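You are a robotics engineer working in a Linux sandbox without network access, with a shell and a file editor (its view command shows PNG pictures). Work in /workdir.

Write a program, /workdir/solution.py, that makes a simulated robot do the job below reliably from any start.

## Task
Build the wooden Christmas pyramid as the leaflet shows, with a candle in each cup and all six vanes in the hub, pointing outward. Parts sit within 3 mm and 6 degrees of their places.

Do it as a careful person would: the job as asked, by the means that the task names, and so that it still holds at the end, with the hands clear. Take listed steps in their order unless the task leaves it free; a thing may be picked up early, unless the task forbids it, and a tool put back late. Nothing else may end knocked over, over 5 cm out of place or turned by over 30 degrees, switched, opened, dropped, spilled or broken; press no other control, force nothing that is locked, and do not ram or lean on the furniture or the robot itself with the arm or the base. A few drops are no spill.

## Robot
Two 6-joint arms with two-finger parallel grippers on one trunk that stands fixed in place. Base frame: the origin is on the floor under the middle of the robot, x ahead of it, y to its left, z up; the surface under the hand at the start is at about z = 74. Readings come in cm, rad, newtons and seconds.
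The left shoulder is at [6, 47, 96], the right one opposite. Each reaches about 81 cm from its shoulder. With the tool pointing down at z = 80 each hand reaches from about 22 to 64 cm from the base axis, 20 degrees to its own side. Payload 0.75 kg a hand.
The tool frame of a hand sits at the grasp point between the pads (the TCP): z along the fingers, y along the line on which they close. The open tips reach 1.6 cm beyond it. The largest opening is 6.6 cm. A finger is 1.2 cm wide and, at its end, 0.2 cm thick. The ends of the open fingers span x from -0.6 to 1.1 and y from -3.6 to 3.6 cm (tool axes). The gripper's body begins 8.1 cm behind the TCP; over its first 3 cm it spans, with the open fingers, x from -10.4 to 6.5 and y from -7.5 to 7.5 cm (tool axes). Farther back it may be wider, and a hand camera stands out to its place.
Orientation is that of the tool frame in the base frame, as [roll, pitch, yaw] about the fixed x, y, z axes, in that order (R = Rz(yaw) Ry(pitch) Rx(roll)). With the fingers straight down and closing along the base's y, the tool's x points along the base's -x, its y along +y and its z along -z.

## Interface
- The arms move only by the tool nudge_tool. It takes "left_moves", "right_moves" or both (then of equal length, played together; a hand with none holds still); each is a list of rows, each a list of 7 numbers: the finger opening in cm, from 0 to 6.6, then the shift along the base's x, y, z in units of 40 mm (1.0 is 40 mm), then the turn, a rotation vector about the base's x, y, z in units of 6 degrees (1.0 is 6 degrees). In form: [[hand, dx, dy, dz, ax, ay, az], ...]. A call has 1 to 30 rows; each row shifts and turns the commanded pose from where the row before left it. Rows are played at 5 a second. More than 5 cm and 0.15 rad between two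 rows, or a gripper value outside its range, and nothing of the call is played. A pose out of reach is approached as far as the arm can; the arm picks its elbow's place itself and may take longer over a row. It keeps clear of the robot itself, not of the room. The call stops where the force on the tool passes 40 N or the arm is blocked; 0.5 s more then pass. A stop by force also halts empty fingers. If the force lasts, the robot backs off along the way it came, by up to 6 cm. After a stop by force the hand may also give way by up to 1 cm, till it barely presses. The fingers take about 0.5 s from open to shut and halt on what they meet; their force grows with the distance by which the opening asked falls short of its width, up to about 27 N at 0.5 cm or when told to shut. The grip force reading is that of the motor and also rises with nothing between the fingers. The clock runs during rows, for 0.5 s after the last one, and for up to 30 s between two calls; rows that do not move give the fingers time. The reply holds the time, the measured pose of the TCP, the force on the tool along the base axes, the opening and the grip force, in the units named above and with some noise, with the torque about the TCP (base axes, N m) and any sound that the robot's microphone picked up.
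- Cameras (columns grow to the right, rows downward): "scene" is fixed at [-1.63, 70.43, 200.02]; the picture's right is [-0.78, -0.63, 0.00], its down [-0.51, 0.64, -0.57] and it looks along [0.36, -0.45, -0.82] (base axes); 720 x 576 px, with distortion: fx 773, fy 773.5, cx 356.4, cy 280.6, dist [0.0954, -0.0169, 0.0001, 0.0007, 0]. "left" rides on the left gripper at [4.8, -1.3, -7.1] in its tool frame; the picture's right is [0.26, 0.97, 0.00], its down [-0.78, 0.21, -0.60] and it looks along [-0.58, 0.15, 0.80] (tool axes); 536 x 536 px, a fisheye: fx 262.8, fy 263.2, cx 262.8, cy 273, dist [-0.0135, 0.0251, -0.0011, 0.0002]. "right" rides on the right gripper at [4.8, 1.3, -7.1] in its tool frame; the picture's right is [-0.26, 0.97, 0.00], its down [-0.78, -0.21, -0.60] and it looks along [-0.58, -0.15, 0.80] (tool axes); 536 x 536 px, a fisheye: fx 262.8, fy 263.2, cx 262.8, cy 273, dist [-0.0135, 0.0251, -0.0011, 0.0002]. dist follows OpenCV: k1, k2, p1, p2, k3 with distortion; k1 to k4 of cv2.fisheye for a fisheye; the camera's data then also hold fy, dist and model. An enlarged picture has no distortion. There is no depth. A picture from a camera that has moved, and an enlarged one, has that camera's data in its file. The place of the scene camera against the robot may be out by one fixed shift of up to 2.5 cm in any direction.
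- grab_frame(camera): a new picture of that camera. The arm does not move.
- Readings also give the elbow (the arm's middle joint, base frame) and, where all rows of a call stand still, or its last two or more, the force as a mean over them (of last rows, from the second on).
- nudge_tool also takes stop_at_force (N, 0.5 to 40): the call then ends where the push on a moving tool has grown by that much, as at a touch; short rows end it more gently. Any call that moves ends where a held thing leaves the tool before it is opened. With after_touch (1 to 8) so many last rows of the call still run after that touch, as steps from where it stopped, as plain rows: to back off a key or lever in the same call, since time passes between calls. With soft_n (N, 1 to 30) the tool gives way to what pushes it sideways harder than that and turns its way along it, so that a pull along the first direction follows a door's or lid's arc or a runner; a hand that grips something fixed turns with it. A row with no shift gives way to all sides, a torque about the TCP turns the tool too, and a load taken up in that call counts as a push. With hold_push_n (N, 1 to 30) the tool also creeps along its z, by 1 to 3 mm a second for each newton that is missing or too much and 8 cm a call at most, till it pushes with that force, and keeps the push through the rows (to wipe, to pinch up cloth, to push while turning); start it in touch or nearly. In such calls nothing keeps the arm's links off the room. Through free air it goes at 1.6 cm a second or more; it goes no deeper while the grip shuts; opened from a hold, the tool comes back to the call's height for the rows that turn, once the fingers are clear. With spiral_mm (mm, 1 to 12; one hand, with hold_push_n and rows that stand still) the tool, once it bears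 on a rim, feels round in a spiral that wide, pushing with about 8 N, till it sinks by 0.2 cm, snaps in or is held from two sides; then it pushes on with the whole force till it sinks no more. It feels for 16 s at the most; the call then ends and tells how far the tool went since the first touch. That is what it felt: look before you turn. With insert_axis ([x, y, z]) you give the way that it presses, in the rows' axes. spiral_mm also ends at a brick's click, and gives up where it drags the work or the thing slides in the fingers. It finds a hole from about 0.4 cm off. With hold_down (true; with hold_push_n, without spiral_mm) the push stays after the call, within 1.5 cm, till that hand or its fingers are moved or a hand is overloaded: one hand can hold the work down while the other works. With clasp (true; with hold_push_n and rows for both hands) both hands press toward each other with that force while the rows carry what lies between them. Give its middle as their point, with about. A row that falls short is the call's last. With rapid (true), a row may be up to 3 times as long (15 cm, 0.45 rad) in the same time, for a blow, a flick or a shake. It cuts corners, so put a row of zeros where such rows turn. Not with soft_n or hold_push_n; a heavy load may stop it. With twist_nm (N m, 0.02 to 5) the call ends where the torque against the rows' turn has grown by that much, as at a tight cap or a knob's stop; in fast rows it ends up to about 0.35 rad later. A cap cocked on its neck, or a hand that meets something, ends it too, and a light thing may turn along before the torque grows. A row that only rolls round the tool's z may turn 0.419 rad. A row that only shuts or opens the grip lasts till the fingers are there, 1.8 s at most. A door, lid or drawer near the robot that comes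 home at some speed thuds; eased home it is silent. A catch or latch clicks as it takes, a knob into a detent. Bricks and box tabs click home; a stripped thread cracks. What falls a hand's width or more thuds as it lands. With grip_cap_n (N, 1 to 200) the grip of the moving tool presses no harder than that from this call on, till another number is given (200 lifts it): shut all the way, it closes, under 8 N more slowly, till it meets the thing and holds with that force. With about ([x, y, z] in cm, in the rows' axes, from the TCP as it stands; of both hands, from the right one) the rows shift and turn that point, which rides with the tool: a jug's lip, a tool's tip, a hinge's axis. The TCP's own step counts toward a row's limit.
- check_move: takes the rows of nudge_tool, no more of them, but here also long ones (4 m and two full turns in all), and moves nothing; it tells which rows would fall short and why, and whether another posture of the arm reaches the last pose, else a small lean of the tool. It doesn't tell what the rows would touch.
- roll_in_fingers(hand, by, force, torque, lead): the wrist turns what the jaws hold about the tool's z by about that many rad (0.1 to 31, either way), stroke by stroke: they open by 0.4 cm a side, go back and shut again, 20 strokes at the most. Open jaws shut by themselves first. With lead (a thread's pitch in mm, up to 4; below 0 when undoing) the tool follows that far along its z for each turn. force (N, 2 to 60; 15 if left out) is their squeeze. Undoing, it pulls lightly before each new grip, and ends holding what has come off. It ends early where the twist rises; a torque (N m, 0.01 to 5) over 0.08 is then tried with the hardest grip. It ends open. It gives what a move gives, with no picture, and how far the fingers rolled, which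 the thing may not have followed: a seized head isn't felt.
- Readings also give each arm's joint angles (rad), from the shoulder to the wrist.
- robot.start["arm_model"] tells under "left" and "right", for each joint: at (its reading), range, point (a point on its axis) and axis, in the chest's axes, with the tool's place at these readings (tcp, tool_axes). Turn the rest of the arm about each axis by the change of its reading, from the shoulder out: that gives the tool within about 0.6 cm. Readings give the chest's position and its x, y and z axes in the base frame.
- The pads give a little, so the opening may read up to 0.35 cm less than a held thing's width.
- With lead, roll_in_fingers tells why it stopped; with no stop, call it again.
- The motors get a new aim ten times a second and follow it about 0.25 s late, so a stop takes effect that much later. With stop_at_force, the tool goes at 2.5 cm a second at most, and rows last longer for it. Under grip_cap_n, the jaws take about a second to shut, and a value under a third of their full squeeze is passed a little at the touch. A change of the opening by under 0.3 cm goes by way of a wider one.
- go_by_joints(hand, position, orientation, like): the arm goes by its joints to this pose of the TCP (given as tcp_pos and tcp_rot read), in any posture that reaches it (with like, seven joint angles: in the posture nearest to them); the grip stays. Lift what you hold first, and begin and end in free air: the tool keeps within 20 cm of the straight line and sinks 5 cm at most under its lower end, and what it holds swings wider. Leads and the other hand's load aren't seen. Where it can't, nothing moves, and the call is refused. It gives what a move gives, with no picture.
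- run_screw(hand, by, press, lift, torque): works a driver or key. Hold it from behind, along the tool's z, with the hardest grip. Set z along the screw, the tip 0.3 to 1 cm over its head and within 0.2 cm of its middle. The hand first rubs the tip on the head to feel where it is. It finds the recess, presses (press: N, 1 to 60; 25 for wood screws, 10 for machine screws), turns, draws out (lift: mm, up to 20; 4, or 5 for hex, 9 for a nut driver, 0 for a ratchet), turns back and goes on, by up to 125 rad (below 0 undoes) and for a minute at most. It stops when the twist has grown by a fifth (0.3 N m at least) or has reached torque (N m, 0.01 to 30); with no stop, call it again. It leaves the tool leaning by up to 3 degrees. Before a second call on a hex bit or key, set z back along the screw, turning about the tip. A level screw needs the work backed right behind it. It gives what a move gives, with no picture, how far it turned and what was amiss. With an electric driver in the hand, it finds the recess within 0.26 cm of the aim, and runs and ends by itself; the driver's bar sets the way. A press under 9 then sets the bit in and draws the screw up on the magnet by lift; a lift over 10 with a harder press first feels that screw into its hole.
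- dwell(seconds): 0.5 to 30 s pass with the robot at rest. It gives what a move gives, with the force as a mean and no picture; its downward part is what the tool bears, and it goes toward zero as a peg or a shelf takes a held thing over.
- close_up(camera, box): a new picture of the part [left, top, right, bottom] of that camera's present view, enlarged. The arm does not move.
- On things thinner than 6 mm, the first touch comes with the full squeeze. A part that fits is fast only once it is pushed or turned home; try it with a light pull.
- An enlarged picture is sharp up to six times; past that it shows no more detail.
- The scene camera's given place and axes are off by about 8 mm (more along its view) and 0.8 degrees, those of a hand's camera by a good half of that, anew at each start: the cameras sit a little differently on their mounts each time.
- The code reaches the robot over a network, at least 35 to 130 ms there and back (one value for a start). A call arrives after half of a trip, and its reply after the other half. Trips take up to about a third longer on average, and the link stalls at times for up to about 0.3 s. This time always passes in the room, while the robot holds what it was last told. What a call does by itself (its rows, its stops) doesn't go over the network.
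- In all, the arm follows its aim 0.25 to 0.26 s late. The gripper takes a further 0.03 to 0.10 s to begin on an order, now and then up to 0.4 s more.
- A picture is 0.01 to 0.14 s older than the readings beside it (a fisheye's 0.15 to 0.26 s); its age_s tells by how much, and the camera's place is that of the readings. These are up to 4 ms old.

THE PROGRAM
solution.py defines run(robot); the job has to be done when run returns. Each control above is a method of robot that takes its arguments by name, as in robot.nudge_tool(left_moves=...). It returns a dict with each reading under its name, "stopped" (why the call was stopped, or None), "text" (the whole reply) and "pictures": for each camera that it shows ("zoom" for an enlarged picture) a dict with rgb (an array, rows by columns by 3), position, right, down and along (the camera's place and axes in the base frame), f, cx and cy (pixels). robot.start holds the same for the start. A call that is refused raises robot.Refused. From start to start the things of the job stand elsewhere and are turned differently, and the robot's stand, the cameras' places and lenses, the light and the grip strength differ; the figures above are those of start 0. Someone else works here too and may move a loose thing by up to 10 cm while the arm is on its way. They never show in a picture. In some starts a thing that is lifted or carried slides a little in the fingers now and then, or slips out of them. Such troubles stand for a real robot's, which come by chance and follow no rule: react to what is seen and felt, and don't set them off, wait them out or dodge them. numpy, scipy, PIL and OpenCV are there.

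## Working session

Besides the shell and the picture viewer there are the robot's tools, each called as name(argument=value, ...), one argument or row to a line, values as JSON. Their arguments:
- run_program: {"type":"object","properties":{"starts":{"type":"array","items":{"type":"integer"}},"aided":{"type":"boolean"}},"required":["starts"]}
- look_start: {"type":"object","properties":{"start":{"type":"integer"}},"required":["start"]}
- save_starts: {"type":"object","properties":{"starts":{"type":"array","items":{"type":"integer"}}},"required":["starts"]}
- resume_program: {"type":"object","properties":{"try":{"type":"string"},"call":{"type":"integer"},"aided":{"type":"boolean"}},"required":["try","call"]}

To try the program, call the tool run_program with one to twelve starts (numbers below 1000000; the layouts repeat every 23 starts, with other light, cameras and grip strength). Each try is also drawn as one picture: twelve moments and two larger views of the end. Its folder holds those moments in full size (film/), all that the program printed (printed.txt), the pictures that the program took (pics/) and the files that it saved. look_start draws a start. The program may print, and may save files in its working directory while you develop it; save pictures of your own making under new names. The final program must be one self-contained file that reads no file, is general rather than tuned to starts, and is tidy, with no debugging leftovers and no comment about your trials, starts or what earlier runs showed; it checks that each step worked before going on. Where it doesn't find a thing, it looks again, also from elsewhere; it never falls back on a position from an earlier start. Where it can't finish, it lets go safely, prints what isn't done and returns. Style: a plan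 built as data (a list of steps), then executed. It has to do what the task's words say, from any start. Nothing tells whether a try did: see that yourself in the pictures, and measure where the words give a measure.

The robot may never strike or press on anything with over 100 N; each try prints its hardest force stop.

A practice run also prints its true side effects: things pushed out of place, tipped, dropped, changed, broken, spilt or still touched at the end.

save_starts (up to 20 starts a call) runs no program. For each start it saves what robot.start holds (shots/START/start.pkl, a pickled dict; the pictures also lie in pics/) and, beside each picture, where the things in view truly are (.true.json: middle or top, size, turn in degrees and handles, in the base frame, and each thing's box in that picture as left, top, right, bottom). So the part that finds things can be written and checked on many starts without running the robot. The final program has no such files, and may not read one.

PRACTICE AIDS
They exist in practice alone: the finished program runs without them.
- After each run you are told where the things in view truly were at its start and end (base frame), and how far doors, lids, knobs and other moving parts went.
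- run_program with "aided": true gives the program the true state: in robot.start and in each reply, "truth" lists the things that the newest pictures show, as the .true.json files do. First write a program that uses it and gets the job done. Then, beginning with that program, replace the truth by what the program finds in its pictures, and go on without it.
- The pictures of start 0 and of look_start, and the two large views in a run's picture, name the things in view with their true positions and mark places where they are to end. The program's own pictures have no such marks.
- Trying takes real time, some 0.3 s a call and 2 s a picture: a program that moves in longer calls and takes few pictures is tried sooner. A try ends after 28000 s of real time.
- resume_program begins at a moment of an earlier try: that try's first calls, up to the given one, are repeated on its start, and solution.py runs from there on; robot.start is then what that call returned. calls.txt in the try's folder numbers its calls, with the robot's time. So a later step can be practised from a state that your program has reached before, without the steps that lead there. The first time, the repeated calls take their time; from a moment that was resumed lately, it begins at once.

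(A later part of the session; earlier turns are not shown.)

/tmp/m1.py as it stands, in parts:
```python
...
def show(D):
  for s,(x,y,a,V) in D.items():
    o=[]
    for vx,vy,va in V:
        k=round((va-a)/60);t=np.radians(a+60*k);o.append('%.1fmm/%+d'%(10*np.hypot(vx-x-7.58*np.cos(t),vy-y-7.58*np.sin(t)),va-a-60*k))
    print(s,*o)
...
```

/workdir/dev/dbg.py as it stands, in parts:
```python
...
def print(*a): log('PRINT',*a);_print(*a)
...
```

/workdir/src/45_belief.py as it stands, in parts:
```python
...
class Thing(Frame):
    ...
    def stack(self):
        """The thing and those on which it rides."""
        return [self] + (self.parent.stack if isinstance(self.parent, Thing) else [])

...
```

```bash
cd /workdir && cat /tmp/m1.py | head -30; ls runs/040_start316 runs/040_start316/film
```

```text
import numpy as np
D={207:(44.1,6.2,120,[(40.2,-.3,-120),(36.5,6.3,180),(51.7,6.2,0),(40.5,12.9,117),(47.9,-.3,-60),(48,12.7,59)]),
208:(53.9,17.4,170,[(61.4,16,-10),(49,11.6,-131),(51.6,24.6,108),(46.5,18.8,170),(56.5,10.3,-70),(58.9,23.1,49)]),
209:(54.3,17.8,-121,[(50.8,24.5,116),(58.3,24.3,58),(50.4,11.3,-121),(58,11.2,-61),(61.9,17.6,-1),(46.7,18,179)]),
210:(56.2,12,-74,[(51.1,6.4,-132),(48.8,13.6,169),(54.1,19.3,106),(58.3,4.7,-74),(61.4,17.5,47),(63.6,10.2,-14)]),
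211:(48.4,2.4,88,[(41.9,6.3,151),(48.3,-5.2,-90),(48.6,10,88),(54.8,-1.5,-31),(41.7,-1.2,-152),(55.1,6,28)]),
212:(57.2,-6.6,135,[(55.3,-13.9,-104),(64.5,-4.6,15),(51.8,-1.3,135),(49.9,-8.6,-165),(59.2,.7,74),(62.6,-11.9,-45)]),
213:(50.9,13.4,103,[(52.6,6,-77),(43.7,15.6,163),(56.5,18.5,42),(58.2,11.1,-17),(49.4,20.8,101),(45.4,8.1,-137)]),
214:(52.9,2.5,125,[(56.1,9.4,65),(49.7,-4.4,-114),(60.4,3.1,5),(48.5,8.7,125),(57.2,-3.7,-55),(45.3,1.7,-173)]),
215:(51.2,-3.3,-173,[(48.4,-10.4,-111),(54.1,3.7,67),(43.6,-4.3,-173),(58.7,-2.4,7),(55.8,-9.3,-52),(46.6,2.7,127)]),
216:(54.2,-1.2,-80,[(61.4,-3.7,-19),(55.7,-8.7,-77),(48.4,-6.1,-140),(47.1,1.3,160),(52.8,6.2,100),(60,3.7,40)]),
217:(54.8,9,-156,[(61.8,12,22),(60.9,4.6,-36),(48.7,13.5,144),(54,1.5,-96),(55.7,16.6,82),(47.9,6,-156)]),
218:(49.7,-3.7,107,[(44.6,-9.4,-131),(47.5,3.5,106),(57.1,-5.4,-13),(54.8,1.8,47),(51.9,-11,-73),(42.3,-1.9,165)])}
def show(D):
  for s,(x,y,a,V) in D.items():
    o=[]
    for vx,vy,va in V:
        k=round((va-a)/60);t=np.radians(a+60*k);o.append('%.1fmm/%+d'%(10*np.hypot(vx-x-7.58*np.cos(t),vy-y-7.58*np.sin(t)),va-a-60*k))
    print(s,*o)
if __name__=='__main__': show(D)
runs/040_start316:
calls.txt
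film
film.png
pics
printed.txt
solution.py

runs/040_start316/film:
00_0s.png
01_54s.png
02_137s.png
03_195s.png
04_302s.png
05_474s.png
06_730s.png
07_948s.png
08_1167s.png
09_1366s.png
10_1681s.png
11_1964s.png
```

```bash
cd /workdir && cat > /tmp/m2.py <<'E'
import sys;sys.path.insert(0,'/tmp')
from m1 import show
show({312:(51.8,-4.4,-51,[(54.5,2.7,69),(47.1,1.5,129),(56.6,-10.2,-50),(49.3,-11.5,-109),(59.3,-3.2,9),(44.3,-5.5,-171)]),
313:(40.2,11.7,-30,[(46.8,15.5,30),(33.7,7.9,-150),(40.3,4.1,-90),(40.2,19.3,90),(33.7,15.5,150),(46.8,7.9,-30)]),
314:(51.8,6.4,125,[(56.2,.3,-54),(55,13.3,66),(59.4,7.2,5),(47.4,12.6,125),(48.8,-.5,-113),(44.3,5.5,-172)]),
315:(47,4.9,-39,[(39.9,2.3,-160),(41.1,9.7,141),(54.1,7.5,20),(45.8,-2.6,-100),(48.5,12.4,78),(52.9,.1,-39)]),
316:(55.1,4,0,[(51.3,10.6,121),(47.6,3.8,-177),(51.4,-2.6,-119),(62.7,4.1,0),(58.9,10.6,60),(59,-2.5,-60)]),
317:(52,-5.1,13,[(49.8,-12.3,-107),(44.6,-6.5,-170),(59.4,-3.4,13),(46.9,.5,133),(54.3,2.2,73),(57.2,-10.6,-47)]),
318:(51,-.3,-47,[(45.9,5.3,133),(43.7,-2.1,-166),(49,-7.6,-105),(53.3,6.9,73),(56.2,-5.8,-46),(58.4,1.4,13)]),
319:(54.1,-.9,-58,[(50,5.5,123),(50.7,-7.7,-115),(58.2,-7.3,-57),(61.7,-.6,2),(57.6,5.8,62),(46.5,-1.1,-178)]),
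320:(46.5,-6.7,178,[(50.2,-13.4,-61),(39,-6.5,178),(54.1,-6.9,-2),(42.7,-13.3,-119),(50.5,-.3,58),(42.9,-.1,119)]),
321:(51.5,.7,157,[(44.4,3.4,160),(57.5,5.3,37),(58.5,-2.3,-23),(52.5,-6.9,-83),(50.4,8.1,100),(45.5,-4,-142)]),
322:(51.9,6.3,44,[(46.4,1,-136),(44.6,8.4,164),(59.2,4.1,-16),(50.2,13.7,103),(57.4,11.5,44),(53.7,-1.1,-76)]),
323:(47.5,12.1,-45,[(42.2,17.5,134),(40.2,10.1,-165),(52.9,6.7,-45),(45.6,4.7,-105),(54.8,14.1,15),(49.4,19.4,75)])})
E
python3 /tmp/m2.py; python3 - <<'E'
import cv2,glob,numpy as np
ims=[]
for s in range(312,324):
    f=sorted(glob.glob(f'runs/040_start{s}/film/11_*'))[0];im=cv2.imread(f);h,w=im.shape[:2];im=cv2.resize(im,(440,int(440*h/w)),interpolation=cv2.INTER_AREA);cv2.putText(im,str(s),(4,16),0,.5,(255,255,255),1);ims.append(im)
cv2.imwrite('m.png',np.vstack([np.hstack(ims[i:i+4]) for i in (0,4,8)]))
E
```

```text
312 0.3mm/+0 0.7mm/+0 1.0mm/+1 2.2mm/+2 0.2mm/+0 0.9mm/+0
313 0.4mm/+0 0.7mm/+0 1.0mm/+0 0.2mm/+0 0.7mm/+0 0.4mm/+0
314 1.2mm/+1 0.3mm/+1 1.5mm/+0 0.5mm/+0 2.1mm/+2 2.4mm/+3
315 1.2mm/-1 0.3mm/+0 1.2mm/-1 0.2mm/-1 3.1mm/-3 0.3mm/+0
316 0.4mm/+1 2.2mm/+3 1.0mm/+1 1.0mm/+0 0.4mm/+0 1.3mm/+0
317 0.5mm/+0 3.1mm/-3 0.2mm/+0 0.9mm/+0 1.0mm/+0 0.5mm/+0
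318 0.9mm/+0 1.3mm/+1 2.2mm/+2 1.0mm/+0 0.5mm/+1 0.2mm/+0
319 0.9mm/+1 1.9mm/+3 0.9mm/+1 0.4mm/+0 0.6mm/+0 0.7mm/+0
320 1.4mm/+1 1.0mm/+0 0.7mm/+0 2.8mm/+3 0.3mm/+0 1.0mm/+1
321 2.9mm/+3 0.7mm/+0 0.4mm/+0 1.1mm/+0 2.2mm/+3 1.5mm/+1
322 0.6mm/+0 0.2mm/+0 1.1mm/+0 1.4mm/-1 0.8mm/+0 0.6mm/+0
323 0.7mm/-1 0.4mm/+0 0.6mm/+0 1.0mm/+0 0.4mm/+0 0.7mm/+0
```

View /workdir/m.png

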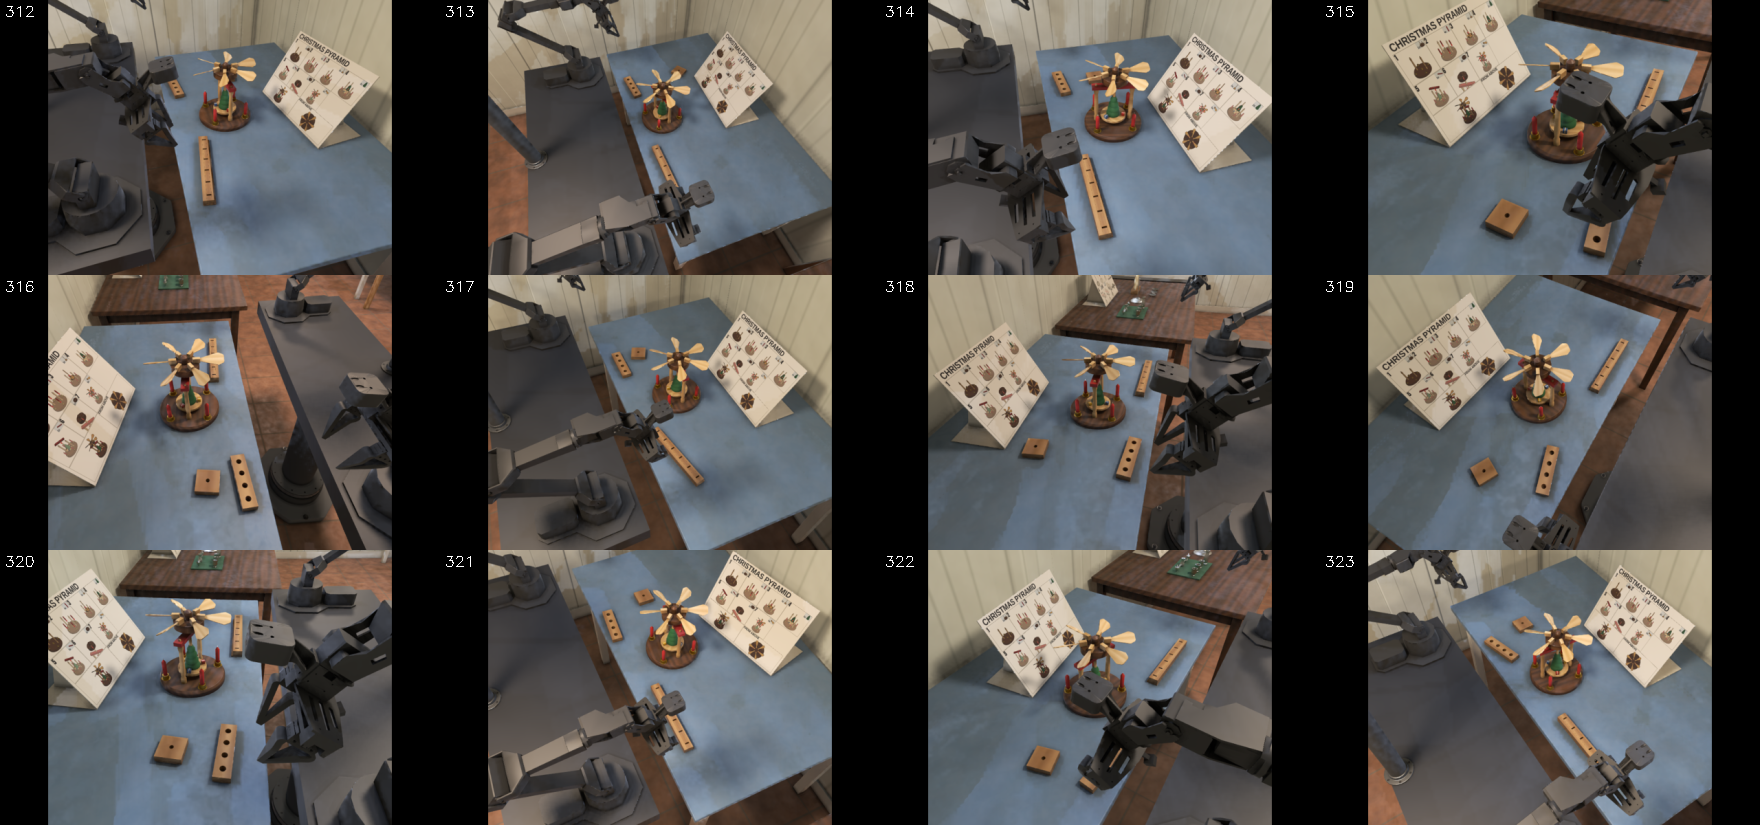

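```bash
cd /workdir && cat > dev/vanes.py <<'E'
"""Vane offsets from mm-rounded truth: hub centre and turn are refined within their rounding by the well-centred vanes."""
import numpy as np
def show(D):
    for s,(x,y,a,V) in D.items():
        V=np.array(V,float);k=np.round((V[:,2]-a)/60);assert len(set(k%6))==6
        g=np.stack(np.meshgrid(x+np.linspace(-.05,.05,11),y+np.linspace(-.05,.05,11),a+np.linspace(-.5,.5,11)),-1).reshape(-1,1,3)
        t=np.radians(g[...,2]+60*k);u=np.radians(V[:,2]);c=g[...,0]+1j*g[...,1];p=V[:,0]+1j*V[:,1]
        b=(abs(c+3.4*np.exp(1j*t)+4.18*np.exp(1j*u)-p)**2).sum(1).argmin()
        print(s,*['%.1fmm/%+.1f'%v for v in zip(10*abs(c[b]+7.58*np.exp(1j*t[b])-p),np.degrees(u-t[b]))])
E
sed -i "s#/tmp'#/workdir/dev'#;s/from m1/from vanes/" /tmp/m2.py; python3 /tmp/m2.py
```

```text
312 0.5mm/+0.1 0.5mm/+0.1 0.7mm/+1.1 2.2mm/+2.1 0.1mm/+0.1 0.5mm/+0.1
313 0.2mm/-0.3 0.2mm/-0.3 0.2mm/-0.3 0.2mm/-0.3 0.6mm/-0.3 0.6mm/-0.3
314 0.5mm/+0.5 0.5mm/+0.5 0.6mm/-0.5 0.2mm/-0.5 1.3mm/+1.5 2.1mm/+2.5
315 0.8mm/-0.6 0.7mm/+0.4 0.7mm/-0.6 0.2mm/-0.6 2.3mm/-2.6 0.2mm/+0.4
316 0.2mm/+0.6 2.0mm/+2.6 0.6mm/+0.6 0.3mm/-0.4 0.4mm/-0.4 0.2mm/-0.4
317 0.4mm/+0.5 1.9mm/-2.5 0.4mm/+0.5 0.4mm/+0.5 0.3mm/+0.5 0.5mm/+0.5
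318 0.4mm/+0.3 1.3mm/+1.3 2.1mm/+2.3 0.3mm/+0.3 0.8mm/+1.3 0.6mm/+0.3
319 0.7mm/+0.9 2.1mm/+2.9 0.9mm/+0.9 0.5mm/-0.1 0.3mm/-0.1 0.6mm/-0.1
320 0.4mm/+0.5 0.5mm/-0.5 0.3mm/-0.5 1.6mm/+2.5 0.3mm/-0.5 0.4mm/+0.5
321 1.8mm/+2.5 0.4mm/-0.5 0.5mm/-0.5 0.3mm/-0.5 1.4mm/+2.5 0.4mm/+0.5
322 0.4mm/+0.5 0.3mm/+0.5 0.3mm/+0.5 1.0mm/-0.5 0.2mm/+0.5 0.3mm/+0.5
323 1.5mm/-1.5 0.6mm/-0.5 0.6mm/-0.5 0.3mm/-0.5 0.1mm/-0.5 0.1mm/-0.5
```

run_program(
  starts=[324,325,326,327,328,329,330,331,332,333,334,335],
)

```text
start 324: the program ran to its end; ended at 1982 s after 1348 calls; force stops 0; side effects: none; picture: runs/041_start324/film.png
truly, at the start (base frame, cm): pyramid base middle [57.2, 16.5, 83.0], turned -87.0 degrees; small red candle middle [41.2, 44.8, 78.1], turned -81.0 degrees; small red candle middle [41.9, 40.8, 78.1], turned -81.0 degrees; small red candle middle [42.5, 36.9, 78.1], turned -81.0 degrees; small red candle middle [43.1, 32.9, 78.1], turned -81.0 degrees; carousel spindle middle [55.9, 59.5, 83.4], turned -160.0 degrees; turned fir middle [60.1, 36.7, 78.0], turned -21.0 degrees; red crossbar middle [75.9, 36.8, 74.6], turned -91.0 degrees; fan hub middle [68.2, -13.3, 76.6], turned -43.0 degrees; fan vane middle [36.6, -15.3, 75.0], turned -100.0 degrees; fan vane middle [52.0, -1.0, 75.0], turned -51.0 degrees; fan vane middle [38.6, 13.2, 75.0], turned 95.0 degrees; fan vane middle [52.5, -33.1, 75.0], turned -124.0 degrees; fan vane middle [54.3, -14.0, 75.0], turned -97.0 degrees; fan vane middle [45.8, -23.8, 76.6], turned 0.0 degrees; vane block middle [41.6, -11.3, 75.3], turned -90.0 degrees
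truly, at the end (base frame, cm): pyramid base middle [54.2, 17.9, 83.0], turned -82.0 degrees; small red candle middle [59.8, 25.2, 79.8], turned 23.0 degrees; small red candle middle [61.6, 12.3, 79.8], turned 98.0 degrees; small red candle middle [48.7, 10.5, 79.8], turned -96.0 degrees; small red candle middle [46.9, 23.4, 79.8], turned -96.0 degrees; carousel spindle middle [54.3, 17.9, 86.1], turned 118.0 degrees; turned fir middle [54.3, 17.9, 82.6], turned 19.0 degrees; red crossbar middle [54.3, 17.9, 91.1], turned -82.0 degrees; fan hub middle [54.3, 17.9, 95.8], turned -124.0 degrees; fan vane middle [51.1, 24.8, 95.5], turned 113.0 degrees; fan vane middle [58.6, 24.1, 95.5], turned 55.0 degrees; fan vane middle [50.0, 11.6, 95.5], turned -124.0 degrees; fan vane middle [57.6, 11.1, 95.5], turned -64.0 degrees; fan vane middle [61.8, 17.3, 95.5], turned -4.0 degrees; fan vane middle [46.7, 18.5, 95.5], turned 176.0 degrees; candle block middle [42.2, 38.8, 75.0], turned -81.0 degrees
Setback: the jaws missed the vane
The pyramid is built.

start 325: the program ran to its end; ended at 2062 s after 1370 calls; force stops 0; side effects: none; picture: runs/041_start325/film.png
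truly, at the start (base frame, cm): pyramid base middle [59.5, 11.7, 83.0], turned -103.0 degrees; small red candle middle [39.1, 44.3, 78.1], turned -95.0 degrees; small red candle middle [38.8, 40.3, 78.1], turned -95.0 degrees; small red candle middle [38.5, 36.3, 78.1], turned -95.0 degrees; small red candle middle [38.2, 32.3, 78.1], turned -95.0 degrees; carousel spindle middle [49.9, 52.9, 83.9], turned -22.0 degrees; turned fir middle [41.2, 9.0, 78.0], turned -88.0 degrees; red crossbar middle [57.0, 30.5, 74.6], turned -18.0 degrees; fan hub middle [58.3, -21.9, 76.6], turned -70.0 degrees; fan vane middle [56.2, -13.3, 75.0], turned 174.0 degrees; fan vane middle [44.5, -5.6, 76.6], turned 0.0 degrees; fan vane middle [44.4, -10.6, 76.6], turned 0.0 degrees; fan vane middle [48.2, -25.4, 75.0], turned -83.0 degrees; fan vane middle [60.7, -35.7, 75.0], turned -52.0 degrees; fan vane middle [47.0, -43.7, 75.0], turned -124.0 degrees; vane block middle [40.2, -13.1, 75.3], turned -90.0 degrees
truly, at the end (base frame, cm): pyramid base middle [59.9, 3.0, 83.0], turned -91.0 degrees; small red candle middle [66.5, 9.4, 79.8], turned -60.0 degrees; small red candle middle [53.3, -3.4, 79.8], turned -30.0 degrees; small red candle middle [53.5, 9.6, 79.8], turned -180.0 degrees; small red candle middle [66.3, -3.6, 79.8], turned 59.0 degrees; carousel spindle middle [59.9, 3.0, 86.1], turned 58.0 degrees; turned fir middle [59.9, 3.0, 82.6], turned 25.0 degrees; red crossbar middle [59.9, 3.0, 91.1], turned -91.0 degrees; fan hub middle [59.9, 3.0, 95.8], turned -164.0 degrees; fan vane middle [58.1, -4.4, 95.5], turned -103.0 degrees; fan vane middle [54.4, 8.2, 95.5], turned 136.0 degrees; fan vane middle [52.6, 0.7, 95.5], turned -161.0 degrees; fan vane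 middle [65.4, -2.2, 95.5], turned -44.0 degrees; fan vane middle [61.7, 10.3, 95.5], turned 76.0 degrees; fan vane middle [67.1, 5.1, 95.5], turned 16.0 degrees; candle block middle [38.7, 38.3, 75.0], turned -95.0 degrees
Setback: the base is not where it was
The pyramid is built.

start 326: the program ran to its end; ended at 1895 s after 1297 calls; force stops 0; side effects: none; picture: runs/041_start326/film.png
truly, at the start (base frame, cm): pyramid base middle [48.3, 2.4, 83.0], turned -90.0 degrees; small red candle middle [39.4, 40.8, 78.1], turned -96.0 degrees; small red candle middle [39.0, 36.9, 78.1], turned -96.0 degrees; small red candle middle [38.5, 32.9, 78.1], turned -96.0 degrees; small red candle middle [38.1, 28.9, 78.1], turned -96.0 degrees; carousel spindle middle [57.7, 42.9, 83.9], turned -80.0 degrees; turned fir middle [48.1, 21.7, 78.0], turned 7.0 degrees; red crossbar middle [58.7, 24.7, 74.6], turned 110.0 degrees; fan hub middle [61.0, -15.7, 76.6], turned -171.0 degrees; fan vane middle [31.4, 16.3, 75.0], turned -130.0 degrees; fan vane middle [32.3, -9.2, 76.0], turned 98.0 degrees; fan vane middle [32.4, -49.7, 75.0], turned 138.0 degrees; fan vane middle [48.0, -27.1, 75.0], turned -11.0 degrees; fan vane middle [33.5, -24.0, 76.6], turned -4.0 degrees; fan vane middle [49.8, -43.6, 75.0], turned -31.0 degrees; candle block middle [38.8, 34.9, 75.0], turned -96.0 degrees
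truly, at the end (base frame, cm): pyramid base middle [48.3, 2.4, 83.0], turned -90.0 degrees; small red candle middle [54.9, -4.0, 79.8], turned 165.0 degrees; small red candle middle [41.8, -4.1, 79.8], turned -89.0 degrees; small red candle middle [41.8, 8.8, 79.8], turned -150.0 degrees; small red candle middle [54.8, 8.9, 79.8], turned 90.0 degrees; carousel spindle middle [48.3, 2.4, 86.1], turned -46.0 degrees; turned fir middle [48.4, 2.4, 82.6], turned -53.0 degrees; red crossbar middle [48.4, 2.4, 91.1], turned 90.0 degrees; fan hub middle [48.3, 2.4, 95.8], turned 92.0 degrees; fan vane middle [41.5, 5.7, 95.5], turned 155.0 degrees; fan vane middle [48.8, -5.2, 95.5], turned -86.0 degrees; fan vane middle [48.0, 9.9, 95.5], turned 92.0 degrees; fan vane middle [55.0, -1.1, 95.5], turned -27.0 degrees; fan vane middle [41.9, -1.7, 95.5], turned -148.0 degrees; fan vane middle [54.7, 6.4, 95.5], turned 32.0 degrees; candle block middle [39.0, 34.9, 75.0], turned -97.0 degrees
Setback: the left arm stopped in row 8 (left hand): the held thing left the tool; the commanded pose is now the measured one
Setback: the crossbar is not where it was
The pyramid is built.

start 327: the program ran to its end; ended at 1907 s after 1347 calls; force stops 0; side effects: none; picture: runs/041_start327/film.png
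truly, at the start (base frame, cm): pyramid base middle [54.5, 0.4, 83.0], turned 19.0 degrees; small red candle middle [34.6, 28.9, 78.1], turned -84.0 degrees; small red candle middle [35.0, 25.0, 78.1], turned -84.0 degrees; small red candle middle [35.4, 21.0, 78.1], turned -84.0 degrees; small red candle middle [35.9, 17.0, 78.1], turned -84.0 degrees; carousel spindle middle [49.2, 41.6, 83.9], turned 66.0 degrees; turned fir middle [55.5, 20.8, 78.0], turned 65.0 degrees; red crossbar middle [70.9, 22.7, 74.6], turned -8.0 degrees; fan hub middle [46.5, -22.9, 76.6], turned 96.0 degrees; fan vane middle [33.3, -4.3, 75.0], turned 46.0 degrees; fan vane middle [59.8, -32.2, 75.0], turned -105.0 degrees; fan vane middle [31.6, -40.2, 75.0], turned -112.0 degrees; fan vane middle [41.2, -31.5, 76.6], turned 0.0 degrees; fan vane middle [31.1, -26.7, 75.0], turned 75.0 degrees; fan vane middle [57.7, -42.9, 75.0], turned -23.0 degrees; candle block middle [35.2, 23.0, 75.0], turned -84.0 degrees
truly, at the end (base frame, cm): pyramid base middle [54.6, 0.5, 83.0], turned 19.0 degrees; small red candle middle [46.3, 4.5, 79.8], turned -130.0 degrees; small red candle middle [62.9, -3.5, 79.8], turned -98.0 degrees; small red candle middle [50.6, -7.8, 79.8], turned -70.0 degrees; small red candle middle [58.6, 8.7, 79.8], turned -162.0 degrees; carousel spindle middle [54.6, 0.5, 86.1], turned -46.0 degrees; turned fir middle [54.6, 0.4, 82.6], turned 98.0 degrees; red crossbar middle [54.6, 0.4, 91.1], turned -161.0 degrees; fan hub middle [54.6, 0.5, 95.8], turned -48.0 degrees; fan vane middle [56.9, 7.7, 95.5], turned 72.0 degrees; fan vane middle [59.7, -5.1, 95.5], turned -48.0 degrees; fan vane middle [47.2, -1.1, 95.5], turned -168.0 degrees; fan vane middle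 [49.6, 6.2, 95.5], turned 131.0 degrees; fan vane middle [52.4, -6.8, 95.5], turned -106.0 degrees; fan vane middle [62.0, 2.1, 95.5], turned 12.0 degrees; vane block middle [37.1, -29.1, 75.3], turned -89.0 degrees
Setback: the left arm stopped in row 26 (left hand): the held thing left the tool; the commanded pose is now the measured one
The pyramid is built.

start 328: the program ran to its end; ended at 1943 s after 1367 calls; force stops 0; side effects: none; picture: runs/041_start328/film.png
truly, at the start (base frame, cm): pyramid base middle [50.9, 13.4, 83.0], turned -78.0 degrees; small red candle middle [28.8, 43.2, 78.1], turned -73.0 degrees; small red candle middle [30.0, 39.4, 78.1], turned -73.0 degrees; small red candle middle [31.1, 35.6, 78.1], turned -73.0 degrees; small red candle middle [32.3, 31.7, 78.1], turned -73.0 degrees; carousel spindle middle [58.3, 59.3, 83.9], turned -169.0 degrees; turned fir middle [51.3, 36.7, 78.0], turned 22.0 degrees; red crossbar middle [64.0, 45.9, 74.6], turned 0.0 degrees; fan hub middle [49.9, -11.6, 76.6], turned -66.0 degrees; fan vane middle [29.1, 13.1, 75.0], turned -164.0 degrees; fan vane middle [36.2, -6.5, 76.6], turned 0.0 degrees; fan vane middle [36.2, -11.5, 76.6], turned 0.0 degrees; fan vane middle [27.9, -31.7, 75.0], turned -95.0 degrees; fan vane middle [36.2, -21.5, 76.6], turned 0.0 degrees; fan vane middle [51.6, -25.7, 75.0], turned -7.0 degrees; vane block middle [32.0, -14.0, 75.3], turned -90.0 degrees
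truly, at the end (base frame, cm): pyramid base middle [50.9, 13.3, 83.0], turned -78.0 degrees; small red candle middle [45.8, 5.7, 79.8], turned -165.0 degrees; small red candle middle [58.6, 8.3, 79.8], turned -62.0 degrees; small red candle middle [56.0, 21.0, 79.8], turned -3.0 degrees; small red candle middle [43.3, 18.4, 79.8], turned -171.0 degrees; carousel spindle middle [50.9, 13.4, 86.1], turned 158.0 degrees; turned fir middle [50.9, 13.3, 82.6], turned 19.0 degrees; red crossbar middle [50.9, 13.3, 91.1], turned -78.0 degrees; fan hub middle [50.9, 13.4, 95.8], turned 13.0 degrees; fan vane middle [56.1, 7.9, 95.5], turned -47.0 degrees; fan vane middle [45.8, 18.9, 95.5], turned 133.0 degrees; fan vane middle [53.1, 20.6, 95.5], turned 74.0 degrees; fan vane middle [43.6, 11.5, 95.5], turned -165.0 degrees; fan vane middle [58.3, 15.1, 95.5], turned 13.0 degrees; fan vane middle [48.8, 6.1, 95.5], turned -107.0 degrees; candle block middle [30.7, 37.5, 75.0], turned -74.0 degrees
Setback: the hub is not where it was
Setback: the vane is not where it was
The pyramid is built.

start 329: the program ran to its end; ended at 2159 s after 1428 calls; force stops 0; side effects: none; picture: runs/041_start329/film.png
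truly, at the start (base frame, cm): pyramid base middle [55.8, 2.8, 83.0], turned -89.0 degrees; small red candle middle [33.7, 35.2, 78.1], turned -78.0 degrees; small red candle middle [34.5, 31.3, 78.1], turned -78.0 degrees; small red candle middle [35.4, 27.4, 78.1], turned -78.0 degrees; small red candle middle [36.3, 23.5, 78.1], turned -78.0 degrees; carousel spindle middle [49.2, 41.8, 83.9], turned 141.0 degrees; turned fir middle [32.1, 9.8, 78.0], turned -159.0 degrees; red crossbar middle [65.3, 31.5, 74.6], turned -134.0 degrees; fan hub middle [58.2, -18.2, 76.6], turned -53.0 degrees; fan vane middle [35.0, -7.7, 75.0], turned 133.0 degrees; fan vane middle [44.4, -19.7, 75.0], turned 97.0 degrees; fan vane middle [43.0, -49.1, 75.0], turned -2.0 degrees; fan vane middle [41.2, -31.5, 76.6], turned 0.0 degrees; fan vane middle [62.8, -33.8, 75.0], turned 109.0 degrees; fan vane middle [37.5, -43.3, 76.0], turned 0.0 degrees; candle block middle [35.0, 29.4, 75.0], turned -78.0 degrees
truly, at the end (base frame, cm): pyramid base middle [52.3, 1.9, 83.0], turned -102.0 degrees; small red candle middle [57.4, -5.8, 79.8], turned -136.0 degrees; small red candle middle [47.3, 9.6, 79.8], turned -58.0 degrees; small red candle middle [60.1, 6.8, 79.8], turned -72.0 degrees; small red candle middle [44.7, -3.2, 79.8], turned 106.0 degrees; carousel spindle middle [52.4, 1.9, 86.1], turned 54.0 degrees; turned fir middle [52.5, 1.9, 82.6], turned -11.0 degrees; red crossbar middle [52.4, 1.8, 91.1], turned 78.0 degrees; fan hub middle [52.4, 1.9, 95.8], turned -168.0 degrees; fan vane middle [47.3, 7.5, 95.5], turned 132.0 degrees; fan vane middle [57.5, -3.7, 95.5], turned -48.0 degrees; fan vane middle [59.8, 3.5, 95.5], turned 12.0 degrees; fan vane middle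 [45.0, 0.1, 95.5], turned -165.0 degrees; fan vane middle [54.7, 9.1, 95.5], turned 72.0 degrees; fan vane middle [50.2, -5.4, 95.5], turned -107.0 degrees; candle block middle [35.1, 29.3, 75.0], turned -77.0 degrees
Setback: the left arm has met something
Setback: the left arm has met something
Setback: the left arm has met something
Setback: the crossbar is not where it was
Setback: the left arm stopped in row 8 (left hand): the arm was blocked; the commanded pose is now the measured one
Setback: the left arm stopped in row 18 (left hand): the arm was blocked; the commanded pose is now the measured one
Setback: the left arm stopped in row 25 (left hand): the arm was blocked; the commanded pose is now the measured one
Setback: the base is not where it was
Setback: the left arm stopped in row 30 (left hand): the arm was blocked; the commanded pose is now the measured one
Setback: the left arm stopped in row 21 (left hand): the arm was blocked; the commanded pose is now the measured one
Setback: the vane is not where it was
Setback: the vane has moved
The pyramid is built.

start 330: the program ran to its end; ended at 1826 s after 1266 calls; force stops 0; side effects: none; picture: runs/041_start330/film.png
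truly, at the start (base frame, cm): pyramid base middle [51.1, -3.3, 83.0], turned 90.0 degrees; small red candle middle [27.9, 29.2, 78.1], turned -78.0 degrees; small red candle middle [28.8, 25.3, 78.1], turned -78.0 degrees; small red candle middle [29.7, 21.4, 78.1], turned -78.0 degrees; small red candle middle [30.5, 17.5, 78.1], turned -78.0 degrees; carousel spindle middle [38.2, 24.6, 83.4], turned 103.0 degrees; turned fir middle [30.6, -2.9, 78.0], turned 42.0 degrees; red crossbar middle [58.3, 24.1, 74.6], turned 53.0 degrees; fan hub middle [57.5, -26.9, 76.6], turned -75.0 degrees; fan vane middle [41.7, -20.1, 75.0], turned -177.0 degrees; fan vane middle [30.7, -13.6, 75.0], turned 177.0 degrees; fan vane middle [26.3, -34.9, 75.0], turned 86.0 degrees; fan vane middle [45.4, -29.6, 75.0], turned -13.0 degrees; fan vane middle [48.8, -41.0, 75.0], turned -10.0 degrees; fan vane middle [34.7, -44.8, 75.3], turned 93.0 degrees; vane block middle [32.0, -34.0, 75.3], turned -90.0 degrees
truly, at the end (base frame, cm): pyramid base middle [51.1, -3.3, 83.0], turned 90.0 degrees; small red candle middle [44.6, -9.8, 79.8], turned -13.0 degrees; small red candle middle [57.7, -9.8, 79.8], turned -107.0 degrees; small red candle middle [57.7, 3.2, 79.8], turned 106.0 degrees; small red candle middle [44.7, 3.2, 79.8], turned -75.0 degrees; carousel spindle middle [51.1, -3.3, 86.1], turned -21.0 degrees; turned fir middle [51.2, -3.2, 82.6], turned -57.0 degrees; red crossbar middle [51.2, -3.3, 91.1], turned -90.0 degrees; fan hub middle [51.1, -3.2, 95.8], turned -166.0 degrees; fan vane middle [49.1, -10.5, 95.5], turned -105.0 degrees; fan vane middle [53.2, 4.1, 95.5], turned 74.0 degrees; fan vane middle [43.8, -5.1, 95.5], turned -166.0 degrees;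 fan vane middle [56.4, -8.7, 95.5], turned -46.0 degrees; fan vane middle [58.5, -1.4, 95.5], turned 14.0 degrees; fan vane middle [45.9, 2.2, 95.5], turned 134.0 degrees; vane block middle [32.0, -34.0, 75.3], turned -90.0 degrees
Setback: no free way for the left arm
Setback: no free way for the left arm
Setback: no free way for the left arm
The pyramid is built.

start 331: the program ran to its end; ended at 1774 s after 1171 calls; force stops 0; side effects: none; picture: runs/041_start331/film.png
truly, at the start (base frame, cm): pyramid base middle [54.2, -1.1, 83.0], turned 174.0 degrees; small red candle middle [33.9, 25.2, 78.1], turned -84.0 degrees; small red candle middle [34.3, 21.2, 78.1], turned -84.0 degrees; small red candle middle [34.8, 17.3, 78.1], turned -84.0 degrees; small red candle middle [35.2, 13.3, 78.1], turned -84.0 degrees; carousel spindle middle [47.8, 43.6, 83.9], turned 152.0 degrees; turned fir middle [32.7, 34.2, 78.0], turned -80.0 degrees; red crossbar middle [69.9, 21.2, 74.6], turned -103.0 degrees; fan hub middle [62.8, -20.8, 76.6], turned -88.0 degrees; fan vane middle [34.3, 1.9, 75.0], turned 137.0 degrees; fan vane middle [49.8, -21.1, 75.0], turned 102.0 degrees; fan vane middle [56.6, -48.7, 75.0], turned -13.0 degrees; fan vane middle [63.5, -36.1, 75.0], turned -51.0 degrees; fan vane middle [39.8, -31.9, 76.6], turned 10.0 degrees; fan vane middle [40.7, -36.8, 76.6], turned 10.0 degrees; candle block middle [34.5, 19.3, 75.0], turned -84.0 degrees
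truly, at the end (base frame, cm): pyramid base middle [54.2, -1.1, 83.0], turned 174.0 degrees; small red candle middle [48.5, 6.1, 79.8], turned -127.0 degrees; small red candle middle [61.4, 4.6, 79.8], turned 129.0 degrees; small red candle middle [47.0, -6.9, 79.8], turned 34.0 degrees; small red candle middle [60.0, -8.3, 79.8], turned -111.0 degrees; carousel spindle middle [54.2, -1.2, 86.1], turned -26.0 degrees; turned fir middle [54.3, -1.2, 82.6], turned -15.0 degrees; red crossbar middle [54.3, -1.2, 91.1], turned 174.0 degrees; fan hub middle [54.2, -1.1, 95.8], turned -84.0 degrees; fan vane middle [61.2, -4.2, 95.5], turned -23.0 degrees; fan vane middle [55.2, -8.7, 95.5], turned -82.0 degrees; fan vane middle [48.1, -5.6, 95.5], turned -144.0 degrees; fan vane middle [47.3, 2.0, 95.5], turned 156.0 degrees; fan vane middle [60.4, 3.2, 95.5], turned 35.0 degrees; fan vane middle [53.4, 6.4, 95.5], turned 97.0 degrees; vane block middle [34.5, -25.3, 75.3], turned -79.0 degrees
Not done: spindle pushed fully home

start 332: the program ran to its end; ended at 1769 s after 1270 calls; force stops 0; side effects: none; picture: runs/041_start332/film.png
truly, at the start (base frame, cm): pyramid base middle [54.8, 9.0, 83.0], turned -90.0 degrees; small red candle middle [36.2, 43.8, 78.1], turned -92.0 degrees; small red candle middle [36.0, 39.8, 78.1], turned -92.0 degrees; small red candle middle [35.8, 35.8, 78.1], turned -92.0 degrees; small red candle middle [35.7, 31.8, 78.1], turned -92.0 degrees; carousel spindle middle [35.4, 55.7, 83.9], turned -81.0 degrees; turned fir middle [38.4, 24.0, 78.0], turned -42.0 degrees; red crossbar middle [54.4, 30.0, 74.6], turned -18.0 degrees; fan hub middle [60.0, -13.9, 76.6], turned 137.0 degrees; fan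 vane middle [32.2, -4.8, 75.0], turned -99.0 degrees; fan vane middle [37.6, 7.6, 75.0], turned -47.0 degrees; fan vane middle [41.9, -18.5, 76.6], turned 0.0 degrees; fan vane middle [54.0, -36.6, 75.0], turned -110.0 degrees; fan vane middle [41.8, -28.5, 76.6], turned 0.0 degrees; fan vane middle [30.6, -28.5, 75.0], turned 79.0 degrees; vane block middle [37.7, -21.0, 75.3], turned -90.0 degrees
truly, at the end (base frame, cm): pyramid base middle [54.8, 9.0, 83.0], turned -90.0 degrees; small red candle middle [48.3, 15.5, 79.8], turned -59.0 degrees; small red candle middle [61.4, 2.6, 79.8], turned -142.0 degrees; small red candle middle [61.3, 15.5, 79.8], turned -15.0 degrees; small red candle middle [48.4, 2.5, 79.8], turned -165.0 degrees; carousel spindle middle [54.9, 9.0, 86.1], turned 137.0 degrees; turned fir middle [54.9, 9.1, 82.6], turned 122.0 degrees; red crossbar middle [54.9, 9.0, 91.1], turned 90.0 degrees; fan hub middle [54.8, 9.1, 95.8], turned -47.0 degrees; fan vane middle [52.7, 1.8, 95.5], turned -106.0 degrees; fan vane middle [57.1, 16.3, 95.5], turned 73.0 degrees; fan vane middle [47.5, 7.2, 95.5], turned -165.0 degrees; fan vane middle [60.0, 3.5, 95.5], turned -47.0 degrees; fan vane middle [49.7, 14.6, 95.5], turned 133.0 degrees; fan vane middle [62.2, 10.7, 95.5], turned 13.0 degrees; candle block middle [36.0, 37.8, 75.0], turned -92.0 degrees
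The pyramid is built.

start 333: the program ran to its end; ended at 2003 s after 1375 calls; force stops 0; side effects: none; picture: runs/041_start333/film.png
truly, at the start (base frame, cm): pyramid base middle [52.4, 0.5, 83.0], turned -93.0 degrees; small red candle middle [34.1, 32.6, 78.1], turned -96.0 degrees; small red candle middle [33.7, 28.6, 78.1], turned -96.0 degrees; small red candle middle [33.3, 24.7, 78.1], turned -96.0 degrees; small red candle middle [32.9, 20.7, 78.1], turned -96.0 degrees; carousel spindle middle [51.5, 20.4, 83.4], turned -130.0 degrees; turned fir middle [31.7, 10.7, 78.0], turned 111.0 degrees; red crossbar middle [64.7, 22.0, 74.6], turned -109.0 degrees; fan hub middle [57.9, -35.0, 76.6], turned -163.0 degrees; fan vane middle [43.2, -19.2, 76.6], turned -1.0 degrees; fan vane middle [33.6, -13.1, 75.0], turned -172.0 degrees; fan vane middle [62.0, -19.8, 75.0], turned 106.0 degrees; fan vane middle [47.3, -33.5, 75.0], turned -97.0 degrees; fan vane middle [33.5, -26.5, 75.0], turned -104.0 degrees; fan vane middle [39.1, -45.7, 76.1], turned 67.0 degrees; vane block middle [38.9, -31.7, 75.3], turned -91.0 degrees
truly, at the end (base frame, cm): pyramid base middle [49.2, 1.3, 83.0], turned -82.0 degrees; small red candle middle [41.9, 6.7, 79.8], turned 159.0 degrees; small red candle middle [56.6, -4.2, 79.8], turned -113.0 degrees; small red candle middle [54.7, 8.6, 79.8], turned -97.0 degrees; small red candle middle [43.7, -6.1, 79.8], turned 156.0 degrees; carousel spindle middle [49.2, 1.3, 86.1], turned -133.0 degrees; turned fir middle [49.3, 1.2, 82.6], turned -101.0 degrees; red crossbar middle [49.2, 1.3, 91.1], turned -82.0 degrees; fan hub middle [49.2, 1.2, 95.8], turned 93.0 degrees; fan vane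 middle [42.8, -2.8, 95.5], turned -147.0 degrees; fan vane middle [42.4, 4.6, 95.5], turned 155.0 degrees; fan vane middle [55.5, 5.3, 95.5], turned 33.0 degrees; fan vane middle [48.8, 8.8, 95.5], turned 93.0 degrees; fan vane middle [55.9, -2.2, 95.5], turned -27.0 degrees; fan vane middle [49.7, -6.3, 95.5], turned -86.0 degrees; vane block middle [38.9, -31.4, 75.3], turned -90.0 degrees
Setback: the right arm stopped in row 4 (right hand): the held thing left the tool; the commanded pose is now the measured one
Setback: the vane binds in the rack
The pyramid is built.

start 334: the program ran to its end; ended at 1678 s after 1174 calls; force stops 0; side effects: none; picture: runs/041_start334/film.png
truly, at the start (base frame, cm): pyramid base middle [50.2, 2.2, 83.0], turned -100.0 degrees; small red candle middle [34.3, 36.8, 78.1], turned -87.0 degrees; small red candle middle [34.5, 32.8, 78.1], turned -87.0 degrees; small red candle middle [34.7, 28.8, 78.1], turned -87.0 degrees; small red candle middle [34.9, 24.8, 78.1], turned -87.0 degrees; carousel spindle middle [46.4, 41.3, 83.9], turned 80.0 degrees; turned fir middle [43.3, 22.7, 78.0], turned 42.0 degrees; red crossbar middle [73.9, 32.3, 74.6], turned -40.0 degrees; fan hub middle [54.8, -20.3, 76.6], turned 129.0 degrees; fan vane middle [42.0, -13.9, 75.0], turned -31.0 degrees; fan vane middle [31.4, -31.2, 75.0], turned -106.0 degrees; fan vane middle [65.3, -20.1, 75.0], turned 89.0 degrees; fan vane middle [41.2, -31.5, 76.6], turned 0.0 degrees; fan vane middle [54.5, -38.5, 75.0], turned 159.0 degrees; fan vane middle [55.5, -53.7, 75.0], turned 24.0 degrees; candle block middle [34.6, 30.8, 75.0], turned -87.0 degrees
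truly, at the end (base frame, cm): pyramid base middle [50.2, 2.2, 83.0], turned -100.0 degrees; small red candle middle [55.6, -5.3, 79.8], turned -161.0 degrees; small red candle middle [42.8, -3.1, 79.8], turned 38.0 degrees; small red candle middle [57.8, 7.4, 79.8], turned 96.0 degrees; small red candle middle [45.0, 9.7, 79.8], turned -69.0 degrees; carousel spindle middle [50.2, 2.1, 86.1], turned 177.0 degrees; turned fir middle [50.2, 2.1, 82.6], turned 145.0 degrees; red crossbar middle [50.3, 2.2, 91.1], turned -100.0 degrees; fan hub middle [50.2, 2.1, 95.8], turned -100.0 degrees; fan vane middle [51.6, 9.5, 95.5], turned 79.0 degrees; fan vane middle [44.4, 6.9, 95.5], turned 141.0 degrees; fan vane middle [48.9, -5.4, 95.5], turned -100.0 degrees; fan vane middle [43.0, -0.4, 95.5], turned -161.0 degrees; fan vane middle [57.3, 4.6, 95.5], turned 20.0 degrees; fan vane middle [56.0, -2.8, 95.5], turned -40.0 degrees; candle block middle [34.6, 30.6, 75.0], turned -87.0 degrees
The pyramid is built.

start 335: the program ran to its end; ended at 1773 s after 1186 calls; force stops 0; side effects: none; picture: runs/041_start335/film.png
truly, at the start (base frame, cm): pyramid base middle [55.5, -1.4, 83.0], turned 106.0 degrees; small red candle middle [33.7, 28.2, 78.1], turned -83.0 degrees; small red candle middle [34.1, 24.2, 78.1], turned -83.0 degrees; small red candle middle [34.6, 20.2, 78.1], turned -83.0 degrees; small red candle middle [35.0, 16.2, 78.1], turned -83.0 degrees; carousel spindle middle [65.6, 33.2, 83.4], turned -29.0 degrees; turned fir middle [36.7, -2.7, 78.0], turned 6.0 degrees; red crossbar middle [62.3, 16.8, 74.6], turned 10.0 degrees; fan hub middle [63.1, -25.6, 76.6], turned 24.0 degrees; fan vane middle [47.0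, -27.7, 75.0], turned 75.0 degrees; fan vane middle [35.4, -17.5, 75.0], turned 59.0 degrees; fan vane middle [40.0, -57.2, 75.0], turned -162.0 degrees; fan vane middle [64.3, -38.4, 75.0], turned -46.0 degrees; fan vane middle [46.2, -44.1, 75.0], turned 80.0 degrees; fan vane middle [54.1, -41.1, 75.0], turned -93.0 degrees; candle block middle [34.3, 22.2, 75.0], turned -83.0 degrees
truly, at the end (base frame, cm): pyramid base middle [51.5, -0.8, 83.0], turned 85.0 degrees; small red candle middle [57.4, -7.9, 79.8], turned -130.0 degrees; small red candle middle [58.6, 5.1, 79.8], turned -65.0 degrees; small red candle middle [45.6, 6.3, 79.8], turned -98.0 degrees; small red candle middle [44.5, -6.7, 79.8], turned 175.0 degrees; carousel spindle middle [51.5, -0.8, 86.1], turned -70.0 degrees; turned fir middle [51.6, -0.8, 82.6], turned 76.0 degrees; red crossbar middle [51.6, -0.9, 91.1], turned -95.0 degrees; fan hub middle [51.6, -0.9, 95.8], turned 76.0 degrees; fan vane middle [44.3, -2.8, 95.5], turned -166.0 degrees; fan vane middle [46.2, 4.4, 95.5], turned 136.0 degrees; fan vane middle [49.7, -8.2, 95.5], turned -104.0 degrees; fan vane middle [58.9, 1.1, 95.5], turned 15.0 degrees; fan vane middle [57.0, -6.2, 95.5], turned -44.0 degrees; fan vane middle [53.5, 6.5, 95.5], turned 76.0 degrees; vane block middle [37.1, -32.3, 75.3], turned -99.0 degrees
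The pyramid is built.
```

```bash
cd /workdir && md5sum solution.py bak/solution_040.py && wc solution.py && ls runs | tail -14 && ls runs/041_start329 runs/041_start329/film && cat runs/041_start329/printed.txt | head -80
```

```text
e23dfb6ba25bbef37251162a19fd841d  solution.py
e23dfb6ba25bbef37251162a19fd841d  bak/solution_040.py
  2465  14643 116694 solution.py
040_start322
040_start323
041_start324
041_start325
041_start326
041_start327
041_start328
041_start329
041_start330
041_start331
041_start332
041_start333
041_start334
041_start335
runs/041_start329:
calls.txt
film
film.png
pics
printed.txt
solution.py

runs/041_start329/film:
00_0s.png
01_55s.png
02_125s.png
03_202s.png
04_317s.png
05_493s.png
06_773s.png
07_960s.png
08_1184s.png
09_1464s.png
10_1802s.png
11_2159s.png
Setback: the left arm has met something
Setback: the left arm has met something
Setback: the left arm has met something
Setback: the crossbar is not where it was
Setback: the left arm stopped in row 8 (left hand): the arm was blocked; the commanded pose is now the measured one
Setback: the left arm stopped in row 18 (left hand): the arm was blocked; the commanded pose is now the measured one
Setback: the left arm stopped in row 25 (left hand): the arm was blocked; the commanded pose is now the measured one
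Setback: the base is not where it was
Setback: the left arm stopped in row 30 (left hand): the arm was blocked; the commanded pose is now the measured one
Setback: the left arm stopped in row 21 (left hand): the arm was blocked; the commanded pose is now the measured one
Setback: the vane is not where it was
Setback: the vane has moved
The pyramid is built.
```

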